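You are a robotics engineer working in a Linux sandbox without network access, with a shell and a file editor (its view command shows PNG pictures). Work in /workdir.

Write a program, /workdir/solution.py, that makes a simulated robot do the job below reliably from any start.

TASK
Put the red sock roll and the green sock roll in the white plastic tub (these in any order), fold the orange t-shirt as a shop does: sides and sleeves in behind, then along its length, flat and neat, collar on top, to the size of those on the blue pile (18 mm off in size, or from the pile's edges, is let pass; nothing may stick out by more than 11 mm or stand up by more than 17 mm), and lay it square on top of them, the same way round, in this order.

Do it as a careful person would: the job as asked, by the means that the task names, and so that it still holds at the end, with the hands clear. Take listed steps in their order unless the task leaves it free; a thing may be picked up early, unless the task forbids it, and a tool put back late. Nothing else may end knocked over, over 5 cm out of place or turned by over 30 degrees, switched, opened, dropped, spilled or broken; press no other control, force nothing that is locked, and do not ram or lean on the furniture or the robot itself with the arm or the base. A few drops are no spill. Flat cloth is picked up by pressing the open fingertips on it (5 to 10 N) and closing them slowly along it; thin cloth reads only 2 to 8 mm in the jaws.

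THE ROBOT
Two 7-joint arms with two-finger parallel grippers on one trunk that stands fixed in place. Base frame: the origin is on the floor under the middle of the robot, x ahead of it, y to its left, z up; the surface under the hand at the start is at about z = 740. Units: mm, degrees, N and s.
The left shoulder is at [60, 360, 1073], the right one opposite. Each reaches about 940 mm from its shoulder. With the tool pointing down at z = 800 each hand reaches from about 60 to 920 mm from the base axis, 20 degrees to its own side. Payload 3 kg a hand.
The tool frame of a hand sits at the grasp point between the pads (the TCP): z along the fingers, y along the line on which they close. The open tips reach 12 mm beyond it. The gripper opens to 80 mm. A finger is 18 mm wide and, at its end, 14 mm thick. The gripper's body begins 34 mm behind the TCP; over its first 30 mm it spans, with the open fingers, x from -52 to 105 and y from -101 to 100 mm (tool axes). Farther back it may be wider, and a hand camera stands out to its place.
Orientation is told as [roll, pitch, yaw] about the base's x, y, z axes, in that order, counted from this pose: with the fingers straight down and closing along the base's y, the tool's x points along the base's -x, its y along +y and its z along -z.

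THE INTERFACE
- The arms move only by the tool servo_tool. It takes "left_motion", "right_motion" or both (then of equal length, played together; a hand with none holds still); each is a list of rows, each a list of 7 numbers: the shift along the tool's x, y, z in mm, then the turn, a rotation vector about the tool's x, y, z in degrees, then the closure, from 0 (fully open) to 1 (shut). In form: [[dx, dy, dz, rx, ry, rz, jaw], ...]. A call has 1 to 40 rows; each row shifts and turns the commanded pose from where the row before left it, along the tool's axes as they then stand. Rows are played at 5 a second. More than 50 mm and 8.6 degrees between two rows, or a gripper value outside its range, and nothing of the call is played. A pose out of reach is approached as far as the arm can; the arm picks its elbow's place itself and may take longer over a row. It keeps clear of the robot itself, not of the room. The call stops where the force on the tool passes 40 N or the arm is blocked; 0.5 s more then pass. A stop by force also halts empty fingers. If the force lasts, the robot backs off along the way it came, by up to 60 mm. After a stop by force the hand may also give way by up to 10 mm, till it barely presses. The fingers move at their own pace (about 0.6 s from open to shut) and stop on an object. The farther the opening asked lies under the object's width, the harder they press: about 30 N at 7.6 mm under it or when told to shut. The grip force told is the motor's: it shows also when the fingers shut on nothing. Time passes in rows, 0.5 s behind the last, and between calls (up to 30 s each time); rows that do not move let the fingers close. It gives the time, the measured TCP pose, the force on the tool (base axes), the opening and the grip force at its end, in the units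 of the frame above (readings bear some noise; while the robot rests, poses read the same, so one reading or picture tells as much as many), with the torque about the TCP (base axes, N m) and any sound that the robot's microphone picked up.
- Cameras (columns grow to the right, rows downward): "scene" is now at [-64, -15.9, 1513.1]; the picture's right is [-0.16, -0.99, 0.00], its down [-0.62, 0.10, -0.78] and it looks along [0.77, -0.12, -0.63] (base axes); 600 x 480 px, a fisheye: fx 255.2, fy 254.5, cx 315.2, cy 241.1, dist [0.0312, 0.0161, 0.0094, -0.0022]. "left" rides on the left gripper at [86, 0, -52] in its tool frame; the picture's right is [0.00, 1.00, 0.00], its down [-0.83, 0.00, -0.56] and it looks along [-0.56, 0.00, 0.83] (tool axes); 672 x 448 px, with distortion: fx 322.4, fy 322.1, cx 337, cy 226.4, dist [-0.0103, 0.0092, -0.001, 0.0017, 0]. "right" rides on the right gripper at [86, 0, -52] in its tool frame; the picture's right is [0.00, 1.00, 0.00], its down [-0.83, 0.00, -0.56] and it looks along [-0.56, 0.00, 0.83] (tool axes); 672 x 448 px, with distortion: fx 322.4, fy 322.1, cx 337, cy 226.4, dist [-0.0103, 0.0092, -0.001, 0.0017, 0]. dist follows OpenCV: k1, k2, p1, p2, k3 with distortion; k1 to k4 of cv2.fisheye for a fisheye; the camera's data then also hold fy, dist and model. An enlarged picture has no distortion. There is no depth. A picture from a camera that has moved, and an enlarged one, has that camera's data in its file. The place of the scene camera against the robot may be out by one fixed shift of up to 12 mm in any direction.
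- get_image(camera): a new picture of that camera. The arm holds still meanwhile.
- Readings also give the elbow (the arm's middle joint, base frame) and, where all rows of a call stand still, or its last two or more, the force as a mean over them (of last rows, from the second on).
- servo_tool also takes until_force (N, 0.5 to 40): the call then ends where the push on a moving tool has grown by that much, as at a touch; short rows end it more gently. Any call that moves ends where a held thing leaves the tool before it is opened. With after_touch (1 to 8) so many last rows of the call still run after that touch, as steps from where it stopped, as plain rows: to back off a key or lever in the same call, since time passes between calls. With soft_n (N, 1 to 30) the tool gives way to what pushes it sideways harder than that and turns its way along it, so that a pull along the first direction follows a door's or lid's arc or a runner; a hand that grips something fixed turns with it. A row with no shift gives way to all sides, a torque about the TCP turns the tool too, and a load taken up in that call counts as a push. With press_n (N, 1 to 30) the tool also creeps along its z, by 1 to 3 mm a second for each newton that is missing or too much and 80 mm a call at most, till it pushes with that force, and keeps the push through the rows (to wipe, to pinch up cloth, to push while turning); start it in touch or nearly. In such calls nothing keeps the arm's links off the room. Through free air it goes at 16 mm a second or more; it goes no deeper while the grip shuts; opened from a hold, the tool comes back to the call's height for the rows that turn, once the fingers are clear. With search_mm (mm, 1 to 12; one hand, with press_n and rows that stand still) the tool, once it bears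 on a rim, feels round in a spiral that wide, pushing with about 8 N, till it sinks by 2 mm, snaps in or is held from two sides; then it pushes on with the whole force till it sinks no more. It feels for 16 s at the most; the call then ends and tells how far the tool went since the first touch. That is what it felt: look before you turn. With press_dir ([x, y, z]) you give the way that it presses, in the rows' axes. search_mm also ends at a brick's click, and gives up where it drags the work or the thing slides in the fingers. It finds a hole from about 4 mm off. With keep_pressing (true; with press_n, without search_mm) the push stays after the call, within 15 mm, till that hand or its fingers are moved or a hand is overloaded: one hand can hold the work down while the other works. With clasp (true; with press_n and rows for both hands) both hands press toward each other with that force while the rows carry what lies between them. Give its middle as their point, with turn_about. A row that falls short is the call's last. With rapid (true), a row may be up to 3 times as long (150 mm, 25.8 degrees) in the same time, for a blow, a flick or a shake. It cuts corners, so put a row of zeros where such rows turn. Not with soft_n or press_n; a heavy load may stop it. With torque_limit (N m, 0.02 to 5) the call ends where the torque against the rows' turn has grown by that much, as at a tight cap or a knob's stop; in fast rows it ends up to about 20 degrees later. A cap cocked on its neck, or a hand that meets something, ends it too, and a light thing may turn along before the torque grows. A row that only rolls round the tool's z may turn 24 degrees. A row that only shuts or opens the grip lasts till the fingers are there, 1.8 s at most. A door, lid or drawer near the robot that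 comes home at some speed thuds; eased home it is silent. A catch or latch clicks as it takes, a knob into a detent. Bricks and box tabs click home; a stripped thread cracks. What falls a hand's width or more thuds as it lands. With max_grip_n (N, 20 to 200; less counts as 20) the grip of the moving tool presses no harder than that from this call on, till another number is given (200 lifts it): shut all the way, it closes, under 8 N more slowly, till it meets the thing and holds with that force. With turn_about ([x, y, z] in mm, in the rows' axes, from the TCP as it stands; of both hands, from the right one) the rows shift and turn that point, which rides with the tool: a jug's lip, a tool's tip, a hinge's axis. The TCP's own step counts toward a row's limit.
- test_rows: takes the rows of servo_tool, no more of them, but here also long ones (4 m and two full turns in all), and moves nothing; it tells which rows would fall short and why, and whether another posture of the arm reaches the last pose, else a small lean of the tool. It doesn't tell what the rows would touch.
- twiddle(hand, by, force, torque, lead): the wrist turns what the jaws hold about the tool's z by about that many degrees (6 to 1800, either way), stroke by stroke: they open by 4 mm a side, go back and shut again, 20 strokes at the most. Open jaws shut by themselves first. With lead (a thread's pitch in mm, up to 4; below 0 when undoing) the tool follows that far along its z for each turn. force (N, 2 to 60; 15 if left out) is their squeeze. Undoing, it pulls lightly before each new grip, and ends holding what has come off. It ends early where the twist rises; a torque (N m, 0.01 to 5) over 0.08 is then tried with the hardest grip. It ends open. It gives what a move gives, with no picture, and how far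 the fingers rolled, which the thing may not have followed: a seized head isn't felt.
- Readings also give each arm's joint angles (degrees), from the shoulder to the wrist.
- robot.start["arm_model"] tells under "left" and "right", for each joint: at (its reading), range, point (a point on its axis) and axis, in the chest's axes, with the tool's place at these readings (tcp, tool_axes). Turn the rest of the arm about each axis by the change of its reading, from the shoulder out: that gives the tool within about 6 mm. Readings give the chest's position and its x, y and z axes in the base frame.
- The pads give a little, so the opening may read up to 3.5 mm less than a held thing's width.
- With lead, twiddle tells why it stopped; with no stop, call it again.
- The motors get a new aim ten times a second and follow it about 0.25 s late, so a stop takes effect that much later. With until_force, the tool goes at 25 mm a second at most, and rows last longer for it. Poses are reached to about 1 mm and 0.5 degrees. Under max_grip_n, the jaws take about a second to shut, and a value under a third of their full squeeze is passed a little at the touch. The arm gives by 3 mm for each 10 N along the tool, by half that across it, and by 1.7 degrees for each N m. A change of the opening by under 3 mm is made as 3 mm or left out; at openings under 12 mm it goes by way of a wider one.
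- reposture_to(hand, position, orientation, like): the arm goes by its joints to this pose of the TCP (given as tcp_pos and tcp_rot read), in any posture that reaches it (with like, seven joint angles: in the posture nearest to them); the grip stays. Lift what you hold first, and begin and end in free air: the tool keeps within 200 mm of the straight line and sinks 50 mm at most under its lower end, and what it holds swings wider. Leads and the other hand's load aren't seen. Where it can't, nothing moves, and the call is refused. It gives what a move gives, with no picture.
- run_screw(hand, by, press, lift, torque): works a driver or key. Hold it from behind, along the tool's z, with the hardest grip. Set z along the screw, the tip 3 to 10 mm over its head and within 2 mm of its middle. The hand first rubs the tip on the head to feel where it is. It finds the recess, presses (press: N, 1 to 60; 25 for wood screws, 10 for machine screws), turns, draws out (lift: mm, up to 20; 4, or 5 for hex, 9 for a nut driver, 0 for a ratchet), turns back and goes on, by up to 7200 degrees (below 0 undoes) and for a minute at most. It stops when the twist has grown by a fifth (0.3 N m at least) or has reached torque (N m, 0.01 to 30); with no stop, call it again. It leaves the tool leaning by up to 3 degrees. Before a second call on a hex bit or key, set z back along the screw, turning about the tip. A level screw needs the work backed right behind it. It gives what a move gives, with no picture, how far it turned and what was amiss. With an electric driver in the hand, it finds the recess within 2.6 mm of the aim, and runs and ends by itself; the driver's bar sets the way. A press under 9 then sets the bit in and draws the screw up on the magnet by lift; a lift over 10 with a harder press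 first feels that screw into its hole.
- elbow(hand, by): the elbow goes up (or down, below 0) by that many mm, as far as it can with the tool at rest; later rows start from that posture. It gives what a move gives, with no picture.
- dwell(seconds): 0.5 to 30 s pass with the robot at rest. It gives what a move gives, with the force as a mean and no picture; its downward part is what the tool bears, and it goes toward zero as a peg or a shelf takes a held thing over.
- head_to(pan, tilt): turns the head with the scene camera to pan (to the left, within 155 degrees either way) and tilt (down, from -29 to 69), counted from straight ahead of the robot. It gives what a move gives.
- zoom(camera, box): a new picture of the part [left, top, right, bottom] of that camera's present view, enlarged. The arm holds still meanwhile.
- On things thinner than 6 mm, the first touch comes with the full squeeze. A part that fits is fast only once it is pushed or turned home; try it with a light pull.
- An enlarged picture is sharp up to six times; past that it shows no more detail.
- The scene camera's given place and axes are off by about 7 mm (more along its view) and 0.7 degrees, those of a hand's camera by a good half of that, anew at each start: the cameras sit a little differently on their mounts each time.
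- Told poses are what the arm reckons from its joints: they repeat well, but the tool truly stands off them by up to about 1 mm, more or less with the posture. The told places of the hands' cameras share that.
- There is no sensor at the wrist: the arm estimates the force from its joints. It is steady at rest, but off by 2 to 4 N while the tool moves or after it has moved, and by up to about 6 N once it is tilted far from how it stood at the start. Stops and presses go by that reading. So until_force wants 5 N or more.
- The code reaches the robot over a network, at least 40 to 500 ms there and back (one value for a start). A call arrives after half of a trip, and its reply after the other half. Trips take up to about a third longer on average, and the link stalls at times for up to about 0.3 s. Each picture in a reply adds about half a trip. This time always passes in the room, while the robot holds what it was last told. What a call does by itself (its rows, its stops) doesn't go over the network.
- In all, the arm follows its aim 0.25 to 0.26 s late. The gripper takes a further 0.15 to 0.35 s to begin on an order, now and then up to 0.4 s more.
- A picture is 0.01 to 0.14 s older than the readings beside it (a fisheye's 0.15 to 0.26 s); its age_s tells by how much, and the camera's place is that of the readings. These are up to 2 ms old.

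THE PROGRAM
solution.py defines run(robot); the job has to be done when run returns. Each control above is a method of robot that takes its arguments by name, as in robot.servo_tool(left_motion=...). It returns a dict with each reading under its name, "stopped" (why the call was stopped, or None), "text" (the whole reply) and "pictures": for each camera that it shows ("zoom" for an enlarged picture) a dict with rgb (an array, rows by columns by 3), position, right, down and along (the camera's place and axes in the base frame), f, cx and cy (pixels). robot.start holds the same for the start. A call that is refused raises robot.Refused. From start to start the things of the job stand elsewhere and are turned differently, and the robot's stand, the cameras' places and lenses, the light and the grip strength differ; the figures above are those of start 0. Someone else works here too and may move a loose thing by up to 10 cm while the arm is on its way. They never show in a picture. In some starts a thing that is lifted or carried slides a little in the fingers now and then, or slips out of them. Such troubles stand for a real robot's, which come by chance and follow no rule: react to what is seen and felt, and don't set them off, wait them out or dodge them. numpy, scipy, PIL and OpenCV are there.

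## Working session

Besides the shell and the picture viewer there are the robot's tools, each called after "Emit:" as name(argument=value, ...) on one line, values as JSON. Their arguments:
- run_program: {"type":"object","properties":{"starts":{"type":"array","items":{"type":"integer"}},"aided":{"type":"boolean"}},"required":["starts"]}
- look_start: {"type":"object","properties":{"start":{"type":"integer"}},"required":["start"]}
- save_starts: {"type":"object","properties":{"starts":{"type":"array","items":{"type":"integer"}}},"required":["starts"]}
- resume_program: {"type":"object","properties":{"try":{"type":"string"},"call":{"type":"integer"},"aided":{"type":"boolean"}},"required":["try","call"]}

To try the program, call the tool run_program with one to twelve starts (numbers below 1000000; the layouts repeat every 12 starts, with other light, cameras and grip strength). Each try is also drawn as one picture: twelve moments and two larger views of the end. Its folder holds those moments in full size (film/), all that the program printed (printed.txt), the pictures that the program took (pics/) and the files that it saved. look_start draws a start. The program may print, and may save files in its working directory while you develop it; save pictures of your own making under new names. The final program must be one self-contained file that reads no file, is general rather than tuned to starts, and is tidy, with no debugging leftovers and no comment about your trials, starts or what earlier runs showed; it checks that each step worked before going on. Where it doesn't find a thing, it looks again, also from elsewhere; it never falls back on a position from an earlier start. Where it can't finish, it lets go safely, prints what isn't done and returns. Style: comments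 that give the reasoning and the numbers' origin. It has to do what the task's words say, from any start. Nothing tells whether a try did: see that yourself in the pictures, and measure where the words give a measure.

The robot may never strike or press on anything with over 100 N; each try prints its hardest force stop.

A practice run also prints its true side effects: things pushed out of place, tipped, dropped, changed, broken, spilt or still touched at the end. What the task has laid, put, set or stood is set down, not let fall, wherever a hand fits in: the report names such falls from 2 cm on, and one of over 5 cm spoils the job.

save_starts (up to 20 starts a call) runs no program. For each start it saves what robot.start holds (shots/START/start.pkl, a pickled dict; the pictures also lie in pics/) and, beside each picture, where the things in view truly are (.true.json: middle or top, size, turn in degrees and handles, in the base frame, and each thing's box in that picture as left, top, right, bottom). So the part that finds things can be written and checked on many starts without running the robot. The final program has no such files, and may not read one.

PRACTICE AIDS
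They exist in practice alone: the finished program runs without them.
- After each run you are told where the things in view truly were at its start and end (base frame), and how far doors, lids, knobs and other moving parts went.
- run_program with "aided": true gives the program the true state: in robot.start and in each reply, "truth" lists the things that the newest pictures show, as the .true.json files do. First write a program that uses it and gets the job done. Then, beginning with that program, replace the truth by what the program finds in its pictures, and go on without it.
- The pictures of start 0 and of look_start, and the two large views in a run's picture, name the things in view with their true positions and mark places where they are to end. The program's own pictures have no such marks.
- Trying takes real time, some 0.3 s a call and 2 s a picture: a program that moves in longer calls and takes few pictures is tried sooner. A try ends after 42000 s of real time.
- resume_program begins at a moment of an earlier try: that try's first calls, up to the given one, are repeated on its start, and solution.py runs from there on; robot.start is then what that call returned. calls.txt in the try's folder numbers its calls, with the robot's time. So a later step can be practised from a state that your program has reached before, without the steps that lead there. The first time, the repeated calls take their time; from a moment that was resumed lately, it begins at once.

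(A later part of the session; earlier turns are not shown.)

```bash
cd /workdir; awk '/socks done/{f=1} f' runs/009_start4/log.txt | cut -c1-300 | head -75
```

```text
socks done
  #51 servo t=90.4(+1.7) w=289 2r  L[ 672  269 1115][0 6 0] w80.0 F[ 1  1 -1] 
  #52 get_i t=90.4(+0.0) w=290 left
  #53 servo t=98.1(+7.7) w=399 26r  L[713 263 805][  0   0 -11] w6.4 F[0 0 0] R[ 501 -541 1042][0 0 0] w80.0 F[1 2 0] 
  #54 servo t=102.8(+4.7) w=728 20r  L[ 645 -295 1050][-24 -20   4] w6.4 F[1 2 0] 
  #55 zoom t=102.8(+0.0) w=745 scene TRUTH [[723, -290, 861], [696, -284, 997], [680, -316, 795], [753, -277, 835], [643, -255, 881]] top 1065 open 0.13
  #56 servo t=107.4(+4.6) w=1012 15r  L[652  52 870][0 0 0] w47.6 F[ 0  0 -1] 
  #57 servo t=109.7(+2.3) w=1039 8r  L[ 672  272 1116][0 6 0] w79.6 F[-1 -1 -1] 
  #58 get_i t=109.7(+0.0) w=1042 left TRUTH [[711, -100, 753], [710, 28, 758], [634, -160, 746], [746, -99, 741], [615, -49, 747]] top 801 open 0.24
heap done [720.  271.4] -11.181755065917969 311.9918518066406
  #59 servo t=112.2(+2.5) w=1050 7r  L[537 308 866][  0   0 -11] w79.6 F[ 0 -1  0] 
  #60 servo t=113.9(+1.7) w=1056 5r  L[537 308 790][  0   0 -12] w79.6 F[1 0 0] 
  #61 servo t=118.0(+4.1) w=1072 17r  L[866 272 791][ 0 -7  0] w79.6 F[ 2  1 -1] 
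  #62 servo t=121.2(+3.2) w=1082 9r  L[ 668  272 1115][  0 -14   0] w79.6 F[ 0  1 -1] 
  #63 get_i t=121.2(+0.0) w=1085 left TRUTH [[711, -100, 753], [710, 28, 758], [634, -160, 746], [746, -99, 741], [615, -49, 747]] top 801 open 0.24
basket [1036.  255.] 0.0
  #64 servo t=123.0(+1.8) w=1089 3r  L[ 672  250 1116][ 0 10  0] w79.6 F[ 0  0 -1] 
  #65 get_i t=123.0(+0.0) w=1091 left TRUTH [[711, -100, 753], [710, 28, 758], [634, -160, 746], [746, -99, 741], [615, -49, 747]] top 801 open 0.24
edge 429.0 lane 132.5
  #66 servo t=126.1(+3.1) w=1100 10r  R[ 672 -120 1115][ 0 10  0] w80.0 F[-1  0 -1] 
  #67 get_i t=126.1(+0.0) w=1102 right TRUTH [[711, -100, 753], [710, 28, 758], [634, -160, 746], [746, -99, 741], [615, -49, 747]] top 801 open 0.24
  #68 servo t=130.2(+4.1) w=1125 15r  R[ 630 -145  761][ 0  0 85] w46.4 F[0 1 1] 
  #69 servo t=133.9(+3.7) w=1262 5r press_n R[ 630 -143  754][ 0  0 85] w4.0 F[0 1 5] 
  #70 servo t=140.4(+6.5) w=1458 25r  L[ 498  539 1042][0 0 0] w79.6 F[ 0  0 -1] R[ 716  123 1336][-16 -40  61] w4.0 F[-1  1 -3] 
  #71 zoom t=140.4(+0.0) w=1466 scene TRUTH [[644, 141, 799], [694, 155, 973], [715, 116, 1320], [788, 120, 849], [690, 122, 1096]] top 1349 open 0.08
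  #72 servo t=144.6(+4.2) w=1599 16r  L[ 673  142 1116][ 0 10  0] w79.6 F[ 1  0 -1] R[ 567 -299  902][ 0  0 55] w4.0 F[1 2 0] 
  #73 zoom t=144.6(+0.0) w=1612 scene TRUTH [[627, 122, 742], [627, -37, 753], [559, -312, 892], [729, -6, 741], [601, -191, 742]] top 907 open 0.32
  #74 get_i t=144.6(+0.0) w=1628 left TRUTH [[627, 122, 742], [627, -37, 753], [559, -311, 892], [729, -6, 741], [601, -191, 742]] top 907 open 0.32
  #75 servo t=149.4(+4.8) w=1838 17r  L[621 102 761][   0    0 -103] w45.2 F[1 1 0] 
  #76 zoom t=149.4(+0.0) w=1851 scene TRUTH [[627, 123, 742], [627, -37, 753], [559, -312, 892], [729, -6, 741], [601, -191, 742]] top 907 open 0.32
  #77 servo t=153.0(+3.6) w=2025 5r press_n L[622 101 754][   0    0 -103] w4.8 F[1 0 6] 
  #78 servo t=155.9(+2.9) w=2184 11r  L[ 743  263 1168][  0   0 -85] w4.8 F[ 0  1 -2] R[ 741 -186 1172][ 0  0 85] w3.6 F[ 0  1 -2] 
  #79 zoom t=155.9(+0.0) w=2195 scene TRUTH [[743, 280, 1165], [730, 145, 1069], [740, -201, 1164], [797, 161, 826], [728, -86, 922]] top 1178 open 0.21
  #80 servo t=158.4(+2.5) w=2292 8r until_force L[ 740  300 1171][  0   0 -85] w4.8 F[ 1  0 -1] R[ 740 -220 1173][ 0  0 85] w3.6 F[0 1 0] 
  #81 zoom t=158.4(+0.0) w=2301 scene TRUTH [[740, 317, 1169], [740, 150, 1108], [739, -236, 1164], [755, 165, 843], [725, -94, 932]] top 1182 open 0.17
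  #82 servo t=164.2(+5.8) w=2522 21r  L[576 250 791][  0   0 -85] w4.8 F[-1  2  0] R[ 575 -171  867][ 0  0 85] w48.0 F[ 0  2 -2] 
  #83 servo t=167.3(+3.1) w=2622 11r  R[ 672  -27 1114][ 0 10  0] w79.6 F[-2  0 -1] 
  #84 get_i t=167.3(+0.0) w=2630 right TRUTH [[576, 267, 789], [505, 223, 686], [519, 158, 300], [511, 179, 527], [568, 243, 406]] top 801 open 0.07
sleeve [ 430.3 -113.5] 318.1923259016095 6.0 mirrored [ 365.8 -490.1] 24.731101976956182 6.0
  #85 servo t=171.8(+4.5) w=2720 15r  L[ 498  540 1043][0 0 0] w79.6 F[2 1 1] 
  #86 servo t=173.0(+1.2) w=2723 2r  R[ 672 -121 1115][ 0 10  0] w79.6 F[-1  1  0] 
  #87 get_i t=173.0(+0.0) w=2725 right TRUTH [[364, 258, 2], [411, 233, 34], [523, 157, 1], [484, 98, 1], [604, 216, 2]] top 95 open 0.20
  #88 servo t=176.0(+3.0) w=2732 10r  L[ 673  152 1114][ 0 10  0] w79.6 F[-2  0 -2] R[ 500 -540 1043][0 0 0] w79.6 F[0 2 0] 
  #89 get_i t=176.0(+0.0) w=2734 left TRUTH [[364, 258, 2], [411, 233, 34], [523, 157, 1], [484, 98, 1], [604, 216, 2]] top 95 open 0.20
  #90 servo t=178.0(+2.0) w=2739 5r  R[ 673 -400 1113][ 0 10  0] w79.6 F[-1  1  0] 
  #91 get_i t=178.0(+0.0) w=2741 right TRUTH [[364, 258, 2], [411, 233, 34], [523, 157, 1], [484, 98, 1], [604, 216, 2]] top 95 open 0.20
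  #92 servo t=180.9(+2.9) w=2748 6r  L[ 673  399 1116][ 0 10  0] w79.6 F[0 0 0] 
  #93 get_i t=180.9(+0.0) w=2750 left TRUTH [[364, 258, 2], [411, 233, 34], [523, 157, 1], [484, 98, 1], [604, 216, 2]] top 95 open 0.20
opening the shirt: the shirt is not on the table
  #94 servo t=183.0(+2.1) w=2754 1r  L[ 673  400 1115][ 0 10  0] w79.6 F[1 0 0] R[ 673 -400 1112][ 0 10  0] w79.6 F[0 0 0] 
  #95 servo t=185.5(+2.5) w=2761 5r  L[ 501  540 1042][0 0 0] w79.6 F[ 0  3 -1] R[ 501 -540 1042][0 0 0] w79.6 F[0 0 0] 
  #96 servo t=188.2(+2.7) w=2769 10r  R[ 670 -118 1113][ 0 10  0] w79.6 F[1 0 0] 
  #97 get_i t=188.2(+0.0) w=2771 right TRUTH [[364, 258, 2], [411, 233, 34], [523, 157, 1], [484, 98, 1], [604, 216, 2]] top 95 open 0.20
  #98 servo t=191.9(+3.7) w=2781 10r  L[ 673  150 1115][ 0 10  0] w79.6 F[ 1 -1 -1] R[ 502 -540 1042][0 0 0] w79.6 F[0 0 0] 
  #99 get_i t=191.9(+0.0) w=2783 left TRUTH [[364, 258, 2], [411, 233, 34], [523, 157, 1], [484, 98, 1], [604, 216, 2]] top 95 open 0.20
  #100 servo t=194.8(+2.9) w=2790 5r  R[ 671 -402 1115][ 0 10  0] w79.6 F[1 1 0] 
  #101 get_i t=194.8(+0.0) w=2792 right TRUTH [[364, 258, 2], [411, 233, 34], [523, 157, 1], [484, 98, 1], [604, 216, 2]] top 95 open 0.20
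  #102 servo t=197.8(+3.0) w=2799 6r  L[ 672  400 1115][ 0 10  0] w79.6 F[ 2  1 -1] 
  #103 get_i t=197.8(+0.0) w=2801 left TRUTH [[364, 258, 2], [411, 233, 34], [523, 157, 1], [484, 98, 1], [604, 216, 2]] top 95 open 0.20
opening the shirt: the shirt is not on the table
  #104 servo t=199.7(+1.9) w=2806 1r  L[ 671  401 1115][ 0 10  0] w79.6 F[ 2  1 -1] R[ 671 -401 1114][ 0 10  0] w79.6 F[-1  0  1] 
  #105 servo t=201.7(+2.0) w=2811 5r  L[ 500  540 1042][0 0 0] w79.6 F[0 0 0] R[ 499 -540 1043][0 0 0] w79.6 F[0 2 0] 
  #106 servo t=204.4(+2.7) w=2818 10r  R[ 673 -120 1116][ 0 10  0] w79.6 F[-2  0  0] 
  #107 get_i t=204.4(+0.0) w=2819 right TRUTH [[364, 258, 2], [411, 233, 34], [523, 157, 1], [484, 98, 1], [604, 216, 2]] top 95 open 0.20
  #108 servo t=208.1(+3.7) w=2828 10r  L[ 670  151 1116][ 0 10  0] w79.6 F[1 0 0] R[ 501 -539 1040][0 0 0] w79.6 F[ 0  1 -1] 
  #109 get_i t=208.1(+0.0) w=2830 left TRUTH [[364, 258, 2], [411, 233, 34], [523, 157, 1], [484, 98, 1], [604, 216, 2]] top 95 open 0.20
  #110 servo t=210.9(+2.8) w=2837 5r  R[ 672 -402 1115][ 0 10  0] w79.6 F[ 1 -1 -1] 
  #111 get_i t=210.9(+0.0) w=2839 right TRUTH [[364, 258, 2], [411, 233, 34], [523, 157, 1], [484, 98, 1], [604, 216, 2]] top 95 open 0.20
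  #112 servo t=213.8(+2.9) w=2845 6r  L[ 672  398 1115][ 0 10  0] w79.6 F[ 1 -1  0] 
  #113 get_i t=213.8(+0.0) w=2847 left TRUTH [[364, 258, 2], [411, 233, 34], [523, 157, 1], [484, 98, 1], [604, 216, 2]] top 95 open 0.20
opening the shirt: the shirt is not on the table
  #114 servo t=215.8(+2.0) w=2851 1r  L[ 672  399 1114][ 0 10  0] w79.6 F[ 1 -1  0] R[ 673 -401 1116][ 0 10  0] w79.6 F[ 0  0 -1] 
  #115 servo t=218.2(+2.4) w=2858 5r  L[ 499  539 1042][0 0 0] w79.6 F[-1  2 -1] R[ 500 -541 1041][0 0 0] w79.6 F[-2  2 -1] 
  #116 servo t=220.9(+2.7) w=2865 10r  R[ 673 -121 1114][ 0 10  0] w79.6 F[-2  0  0] 
  #117 get_i t=220.9(+0.0) w=2867 right TRUTH [[364, 258, 2], [411, 233, 34], [523, 157, 1], [484, 98, 1], [604, 216, 2]] top 95 open 0.20
```

```bash
cd /workdir && for s in 0 1 2 4 5 6 8 9; do echo == $s; grep -v "^  #" runs/009_start$s/log.txt | cut -c1-170 | uniq -c | head -14; done
```

```text
== 0
      1 socks done
      1 heap done [733.9 371.2] -9.462326049804688 311.72088623046875
      1 basket [1037.5  361.5] -0.45471954345703125
      1 edge 528.0 lane 132.5
      1 sleeve [  70.7 -384.4] 180.6519301885053 6.0 mirrored [  -1.3 -104.5] -138.07128379685116 6.0
      3 opening the shirt: the shirt is not in view
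      2 opening the shirt: the shirt is not on the table
      1 opening the shirt: the shirt is not in view
      1 TROUBLE the shirt could not be opened out
== 1
      1 socks done
      1 heap done [738.8 325.5] -4.398712158203125 308.20928955078125
      1 basket [881.6 321.6] -2.6223983764648438
      1 edge 529.5 lane 132.5
      1 sleeve [348.4  53.5] 104.68415649452872 5.235184513605558 mirrored [473.9 437. ] -145.61006928684964 6.0
      6 opening the shirt: the shirt is not on the table
      1 TROUBLE the shirt could not be opened out
== 2
      1 socks done
      1 heap done [708.3 198.3] 2.2457425594329834 309.5279541015625
      1 basket [1019.5  219.7] -0.30803680419921875
      1 edge 381.0 lane 128.5
      1 sleeve [192.9  73.8] 376.9348253621157 6.0 mirrored [491.6 414.2] -155.83352935884457 6.0
      6 opening the shirt: the shirt is not on the table
      1 TROUBLE the shirt could not be opened out
== 4
      1 socks done
      1 heap done [720.  271.4] -11.181755065917969 311.9918518066406
      1 basket [1036.  255.] 0.0
      1 edge 429.0 lane 132.5
      1 sleeve [ 430.3 -113.5] 318.1923259016095 6.0 mirrored [ 365.8 -490.1] 24.731101976956182 6.0
      6 opening the shirt: the shirt is not on the table
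      1 TROUBLE the shirt could not be opened out
== 5
      1 socks done
      1 heap done [733.6 263.7] -8.130104064941406 309.9399719238281
      1 basket [1036.   257.2] 0.0
      1 edge 481.5 lane 132.5
      1 opening the shirt: a pinch caught no cloth
      1 sleeve [ 671.4 -124.8] 136.45214726250597 1.2867681060272913 mirrored [763.8 198.9] -168.19224330222826 4.565376931965987
      1 opening the shirt: a pinch caught no cloth
      4 opening the shirt: the shirt is not on the table
      1 TROUBLE the shirt could not be opened out
== 6
      1 socks done
      1 heap done [713.4 466. ] -2.9903411865234375 308.22357177734375
      1 basket [1036.8  463.5] 0.0
      1 edge 678.0 lane 166.0203184088033
      1 sleeve [371.1  90.2] 101.96557273527455 5.51729311564794 mirrored [353.2 360.3] -117.61685357985058 5.866339481793917
      1 opening the shirt: a move was cut short: stopped in row 6 (right hand): the force on the tool passed its limit at 92 N (the readings are from after the stop); the command
      1 opening the shirt: a move was cut short: stopped in row 6 (right hand): the force on the tool passed its limit at 83 N (the readings are from after the stop); the command
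      1 opening the shirt: a move was cut short: stopped in row 6 (right hand): the force on the tool passed its limit at 79 N (the readings are from after the stop); the command
      1 opening the shirt: a move was cut short: stopped in row 6 (right hand): the force on the tool passed its limit at 91 N (the readings are from after the stop); the command
      1 opening the shirt: a move was cut short: stopped in row 6 (right hand): the force on the tool passed its limit at 92 N (the readings are from after the stop); the command
      1 opening the shirt: a move was cut short: stopped in row 6 (right hand): the force on the tool passed its limit at 80 N (the readings are from after the stop); the command
      1 TROUBLE the shirt could not be opened out
== 8
      1 socks done
      1 heap done [734.5 400. ] 2.935673475265503 309.172607421875
      1 basket [1007.5  405.8] 0.0
      1 edge 580.5 lane 132.5
      1 sleeve [447.9  -3.4] 134.77750275279303 5.532112182046358 mirrored [487.2 379.6] -148.3839852785454 5.790299563453748
      6 opening the shirt: the shirt is not in view
      1 TROUBLE the shirt could not be opened out
== 9
      1 socks done
      1 heap done [719.6 307.2] 5.110417366027832 308.2635192871094
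      1 basket [1036.   315.8] 0.0
      1 edge 477.0 lane 132.5
      1 sleeve [498.6  -1.3] 151.87039353282663 5.715866828194032 mirrored [480.7 388.8] -146.66643537584508 5.734944643882605
      6 opening the shirt: the shirt is not on the table
      1 TROUBLE the shirt could not be opened out
```

```bash
cd /workdir; ls; wc -l src/*.py; ls runs | tail -30
```

```text
__pycache__
build.sh
colstat.py
dev.py
fake.py
kin.py
layouts.py
mont.py
pics
planview.py
runs
shots
solution.py
src
src_v1
src_v2
start0
t1.py
t_e.py
t_edges.py
t_find.py
t_fit.py
t_hang.py
t_reach.py
t_tub.py
t_wood.py
view
   66 src/a_head.py
  174 src/b_arms.py
  117 src/base0.py
  231 src/c_vision.py
  110 src/d_cell.py
  106 src/e_socks.py
  102 src/f_outline.py
   88 src/g_cloth.py
  122 src/h_open.py
   87 src/i_fold.py
   38 src/spy.py
    1 src/starts.py
   16 src/x1.py
   19 src/x2.py
   36 src/x3.py
   58 src/x4.py
   32 src/x5.py
   43 src/x6.py
 1446 total
005_start7
005_start9
006_start10
006_start2
006_start4
006_start6
007_start0
007_start1
007_start10
007_start2
007_start3
007_start4
007_start5
007_start7
008_start0
008_start10
008_start11
008_start2
008_start3
008_start4
008_start6
008_start8
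009_start0
009_start1
009_start2
009_start4
009_start5
009_start6
009_start8
009_start9
```

```bash
cd /workdir; cat src/a_head.py src/b_arms.py src/g_cloth.py
```

```text
"""Put two sock rolls in the tub, fold the orange t-shirt and lay it on the blue pile."""
import cv2
import numpy as np
from scipy.ndimage import map_coordinates
from scipy.optimize import least_squares
from scipy.spatial.transform import Rotation

HANDS = ("left", "right")
OTHER = {"left": "right", "right": "left"}
SIDE = {"left": 1.0, "right": -1.0}           # sign of the arm's side along the base's y

TABLE = 740.0                                 # height of the top, from the robot's description
TIPS = 12.0                                   # the finger tips reach this far beyond the TCP
SHUT = 0.0                                    # jaw openings are given in mm throughout
OPEN = 80.0


class Trouble(Exception):
    """A step did not work and there is no safe way to go on with it."""


def unit(v):
    v = np.asarray(v, float)
    return v / (np.linalg.norm(v) + 1e-9)


def heading(degrees):
    return np.array([np.cos(np.radians(degrees)), np.sin(np.radians(degrees))])


def bearing(v):
    return float(np.degrees(np.arctan2(v[1], v[0])))


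def across(v):
    """The flat vector a quarter turn to the left of v."""
    return np.array([-v[1], v[0]], float)


def wrap(degrees, period=360.0):
    return (degrees + period / 2) % period - period / 2


class Box:
    """An upright box on the table: middle, bearing of its length, length, width, top height."""

    def __init__(self, middle, turn, length, width, top):
        self.middle, self.turn = np.asarray(middle, float), turn
        self.length, self.width, self.top = length, width, top

    def moved(self, middle, turn):
        return Box(middle, turn, self.length, self.width, self.top)

    def local(self, points):
        d = np.asarray(points, float)[..., :2] - self.middle
        return d @ heading(self.turn), d @ across(heading(self.turn))

    def gap(self, points):
        """Flat distance of points from the box, below zero inside it."""
        a, b = self.local(points)
        a, b = np.abs(a) - self.length / 2, np.abs(b) - self.width / 2
        return np.hypot(np.maximum(a, 0), np.maximum(b, 0)) + np.minimum(np.maximum(a, b), 0)

    def corners(self):
        a, b = heading(self.turn) * self.length / 2, across(heading(self.turn)) * self.width / 2
        return self.middle + np.array([a + b, a - b, -a - b, -a + b])


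# ---------------------------------------------------------------- arms
# A pose is [x, y, z, yaw, lean x, lean y, opening]. The place is that between the finger tips.
# The fingers point down, are turned by yaw about the vertical, and their tips are then swung by
# the lean (degrees) toward that flat direction. Unlike a rotation matrix this keeps count of
# which way round the wrist is wound. The camera is on the side opposite to heading(yaw).

DOWN = np.diag([-1.0, 1.0, -1.0])             # tool axes with the fingers down and yaw 0
ROW_SHIFT, ROW_TURN = 47.0, 8.3               # just under the limits of a row, 50 mm and 8.6 degrees
# From the arm model: the wrist centre lies 219 mm behind the tips and 88 mm to the side, and is
# 719 mm from the shoulder with the elbow straight. The margin keeps the elbow a little bent.
WRIST_BACK, WRIST_ASIDE, WRIST_REACH = 219.0, 88.0, 706.0


def shoulder(hand):
    return np.array([60.0, 360.0 * SIDE[hand], 1073.0])


def pose(xy, z, yaw=0.0, opening=OPEN, lean=(0.0, 0.0)):
    return np.array([xy[0], xy[1], z, yaw, lean[0], lean[1], opening], float)


def changed(p, xy=None, z=None, yaw=None, opening=None, lean=None):
    """A copy of pose p with the named parts replaced."""
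    return pose(p[:2] if xy is None else xy, p[2] if z is None else z, p[3] if yaw is None else yaw,
                p[6] if opening is None else opening, p[4:6] if lean is None else lean)


def swing(lean):
    return Rotation.from_rotvec([lean[1], -lean[0], 0.0], degrees=True).as_matrix()


def tool_axes(p):
    return swing(p[4:6]) @ Rotation.from_euler("z", p[3], degrees=True).as_matrix() @ DOWN


def tcp(p):
    return p[:3] - TIPS * tool_axes(p)[:, 2]


def wrist_distance(hand, p):
    along = tool_axes(p)[:, 2]
    out = p[:3] - WRIST_BACK * along - shoulder(hand)
    return np.linalg.norm(out - WRIST_ASIDE * unit(out - (out @ along) * along))


def reachable(hand, p):
    """Pose p, with the tips leaned away from the shoulder as far as the arm's length needs."""
    away = unit(p[:2] - shoulder(hand)[:2])
    for extra in range(71):
        q = changed(p, lean=p[4:6] + extra * away)
        if wrist_distance(hand, q) <= WRIST_REACH:
            return q
    raise Trouble("the %s hand cannot reach %s" % (hand, np.round(p[:3])))


def yaw_fits(hand, xy, yaw):
    """The last joint turns 209 degrees one way and 119 the other, counted from the arm's plane."""
    turn = (yaw - bearing(np.asarray(xy) - shoulder(hand)[:2])) * SIDE[hand]
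    return -197.0 < turn < 107.0


# The underside of the gripper's body and of its camera, in the tool's axes.
BODY = np.array([(x, y, -34.0) for x in (-34, 0, 34) for y in np.linspace(-101, 101, 9)]
                + [(-52, y, -50.0) for y in (-40, 0, 40)]
                + [(x, y, -34.0) for x in (65, 85, 105) for y in (-25, 0, 25)])


def body_points(p):
    return tcp(p) + BODY @ tool_axes(p).T


def clearance(p, boxes):
    """Least distance of the hand, but for its tips, from the table and from the boxes on it."""
    fingers = [(x, s * (p[6] / 2 + d), z) for x in (-10, 10) for s in (-1, 1) for d, z in ((16, 0.0), (32, -22.0))]
    points = tcp(p) + np.vstack([BODY, fingers]) @ tool_axes(p).T
    least = points[:, 2].min() - TABLE
    for box in boxes:
        least = min(least, np.maximum(box.gap(points), points[:, 2] - box.top).min())
    return least


def fitted(hand, p, boxes, room=5.0):
    """Pose p with the least added lean that lets the arm reach it and keeps the hand clear, or None."""
    steps = np.arange(-48.0, 49.0, 4.0)
    for extra in sorted(((a, b) for a in steps for b in steps), key=lambda e: np.hypot(*e)):
        q = changed(p, lean=p[4:6] + extra)
        if wrist_distance(hand, q) <= WRIST_REACH and clearance(q, boxes) >= room:
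            return q
    return None


class Arms:
    """Moves both hands through poses given in the base frame."""

    def __init__(self, robot):
        self.robot = robot
        self.now = robot.start
        self.yaw = {h: 0.0 for h in HANDS}
        self.opening = {h: min(self.width(h), OPEN) for h in HANDS}

    def width(self, hand):
        return self.now[hand + "_width"]

    def force(self, hand):
        return np.array(self.now[hand + "_ft_force"], float)

    def holds(self, hand):
        """Cloth reads 2 to 8 mm in shut jaws, empty ones read 0."""
        return self.opening[hand] == SHUT and self.width(hand) > 0.8

    def at(self, hand):
        """The measured pose, with the opening last asked for."""
        axes = Rotation.from_euler("xyz", self.now[hand + "_tcp_rot"], degrees=True).as_matrix() @ DOWN
        lean = unit(axes[:2, 2]) * np.degrees(np.arccos(np.clip(-axes[2, 2], -1, 1)))
        yaw = bearing((swing(lean).T @ axes @ DOWN)[:2, 0])
        yaw = self.yaw[hand] + wrap(yaw - self.yaw[hand])
        return np.array([*(self.now[hand + "_tcp_pos"] + TIPS * axes[:, 2]), yaw, *lean, self.opening[hand]])

    def _rows(self, hand, poses):
        rows, last = [], self.at(hand)
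        for p in poses:
            axes = tool_axes(last)
            turn = Rotation.from_matrix(axes.T @ tool_axes(p)).as_rotvec(degrees=True)
            rows.append([float(v) for v in (*(axes.T @ (tcp(p) - tcp(last))), *turn, np.clip(1 - p[6] / OPEN, 0, 1))])
            last = p
        return rows

    def _leg(self, begin, end, rows, speed):
        """Equal steps for all hands from one set of poses to the next, each within a row's limits."""
        for hand in begin:
            rows = max(rows, int(np.ceil(np.linalg.norm(end[hand][:3] - begin[hand][:3]) / speed)))
        while True:
            steps = {}
            for hand in begin:
                line = [begin[hand] + (end[hand] - begin[hand]) * k / rows for k in range(rows + 1)]
                steps[hand] = [line[0]] + [reachable(hand, p) for p in line[1:]]
            turn = max(np.degrees(Rotation.from_matrix(tool_axes(p).T @ tool_axes(q)).magnitude())
                       for s in steps.values() for p, q in zip(s, s[1:]))
            wound = max(abs(end[h][3] - begin[h][3]) / rows for h in begin)
            if max(turn, wound) <= ROW_TURN or rows > 60:
                return {hand: s[1:] for hand, s in steps.items()}
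            rows += 1

    def go(self, *legs, **options):
        """Play legs, each {hand: pose} with an optional "speed" (mm a row) or least number of "rows".

        A hand that a leg does not name stays where it is. Returns False if a call was cut short.
        """
        hands = [h for h in HANDS if any(h in leg for leg in legs)]
        path = {h: [] for h in hands}
        last = {h: self.at(h) for h in hands}
        for leg in legs:
            end = {h: leg.get(h, last[h]) for h in hands}
            steps = self._leg(last, end, leg.get("rows", 1), leg.get("speed", ROW_SHIFT))
            for hand in hands:
                path[hand] += steps[hand]
                last[hand] = steps[hand][-1]
        for k in range(0, len(path[hands[0]]), 40):
            part = {h: path[h][k:k + 40] for h in hands}
            self.now = self.robot.servo_tool(**{h + "_motion": self._rows(h, part[h]) for h in hands}, **options)
            off = {h: np.linalg.norm([tcp(p) - self.now[h + "_tcp_pos"] for p in part[h]], axis=1) for h in hands}
            cut = bool(self.now["stopped"]) or "out of reach" in self.now["text"]
            reached = int(np.argmin(sum(off.values()))) if cut else -1
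            for hand in hands:
                self.yaw[hand], self.opening[hand] = part[hand][reached][3], round(part[hand][reached][6], 3)
            if cut:
                return False
        return True

    def must(self, *legs, **options):
        if not self.go(*legs, **options):
            raise Trouble("a move was cut short: %s" % (self.now["stopped"] or "out of reach"))


# ---------------------------------------------------------------- handling cloth

PINCH_FORCE = 7.0                             # the middle of the 5 to 10 N that flat cloth wants
PINCH = 40.0                                  # opening that gathers a ridge of 20 mm between the pads
RIDGE = PINCH / 2
LOOSE = 48.0                                  # opening that leaves the ridge room to lie down


def touching(p, level=TABLE):
    """Pose p at the height at which the lowest corner of its fingers, 18 by 14 mm, meets the level."""
    axes = tool_axes(p)
    return changed(p, z=level + 9 * abs(axes[2, 0]) + (p[6] / 2 + 14) * abs(axes[2, 1]))


def pinch_pose(cell, hand, xy, ridge, opening=PINCH, slack=0.0):
    """The best pose that pinches up a ridge with about that bearing at the flat point xy.

    The hand leans where reach or the things on the table ask for it, rather about the line of
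    closing than along it, since both tips should touch.
    """
    options = [(abs(tilt) + 3 * abs(cant) + 0.8 * abs(off) + 0.1 * abs(yaw - ridge), yaw, tilt, cant)
               for off in np.arange(-slack, slack + 1, 10.0) for k in range(-2, 3)
               for yaw in [ridge + off + 180 * k] if yaw_fits(hand, xy, yaw)
               for tilt in range(-36, 21, 4) for cant in (-12, -6, 0, 6, 12)]
    for _, yaw, tilt, cant in sorted(options):
        p = touching(pose(xy, TABLE, yaw, opening, tilt * heading(yaw) + cant * across(heading(yaw))))
        if wrist_distance(hand, p) <= WRIST_REACH and clearance(p, cell.obstacles()) >= 5:
            return p
    raise Trouble("the %s hand cannot pinch at %s" % (hand, np.round(xy)))


def pinch(cell, **grips):
    """Press the open tips on the cloth and shut them."""
    arms = cell.arms

    def above(height, speed):
        return {**{h: changed(p, z=p[2] + height) for h, p in grips.items()}, "speed": speed}

    arms.must(above(85, ROW_SHIFT), above(35, 25), above(9, 13))
    here = {h: arms.at(h) for h in grips}
    # Pressing creeps at 16 mm a second or more, so four rows cover the last 9 mm.
    arms.go({**here, "rows": 4}, {h: changed(p, opening=SHUT) for h, p in here.items()}, press_n=PINCH_FORCE)
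    if not all(arms.holds(h) for h in grips):
        raise Trouble("a pinch caught no cloth")


def pinch_tip(cell, hand, tip, inward):
    """Take a corner of the shirt, with the ridge running into the cloth."""
    ridge = -90 * SIDE[hand] + wrap(bearing(inward) + 90 * SIDE[hand])
    pinch(cell, **{hand: pinch_pose(cell, hand, tip + 17 * inward, ridge, 46.0, slack=40.0)})


def carry(cell, *legs, **options):
    """Move hands that hold the shirt, and make sure that they still do."""
    holding = [h for h in HANDS if cell.arms.holds(h)]
    done = cell.arms.go(*legs, **options)
    if not all(cell.arms.holds(h) for h in holding if cell.arms.opening[h] == SHUT):
        raise Trouble("the shirt slipped out of the fingers")
    if not done and not options:
        raise Trouble("a move with the shirt was cut short: %s" % (cell.arms.now["stopped"] or "out of reach"))
    return done


def release(poses):
    """The legs that let the cloth go at these poses and rise from it."""
    loose = {h: changed(p, opening=LOOSE) for h, p in poses.items() if h in HANDS}
    return [loose, {**{h: changed(p, z=p[2] + 40) for h, p in loose.items()}, "speed": 20},
            {h: changed(p, z=max(p[2] + 60, CLEAR)) for h, p in loose.items()}]


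def let_go(cell):
    """Lay whatever the hands hold on the middle of the table, and open them."""
    arms = cell.arms
    holding = [h for h in HANDS if arms.holds(h)]
    idle = {h: changed(arms.at(h), opening=OPEN) for h in HANDS if h not in holding}
    if idle:
        arms.go(idle)
        cell.travel(**{h: cell.parked(h) for h in idle})
    if holding:
        spots = {h: pose((680.0, 70.0 + 130 * SIDE[h]), TABLE + 70, -80 * SIDE[h], SHUT) for h in holding}
        arms.go({h: changed(p, z=max(arms.at(h)[2], TABLE + 250)) for h, p in spots.items()}, spots)
        arms.go(*release({h: arms.at(h) for h in holding}))


def look(cell, hand, y, z=TABLE + 3):
    return Sight(cell.view(hand, y), z, cell.front + 4)
```

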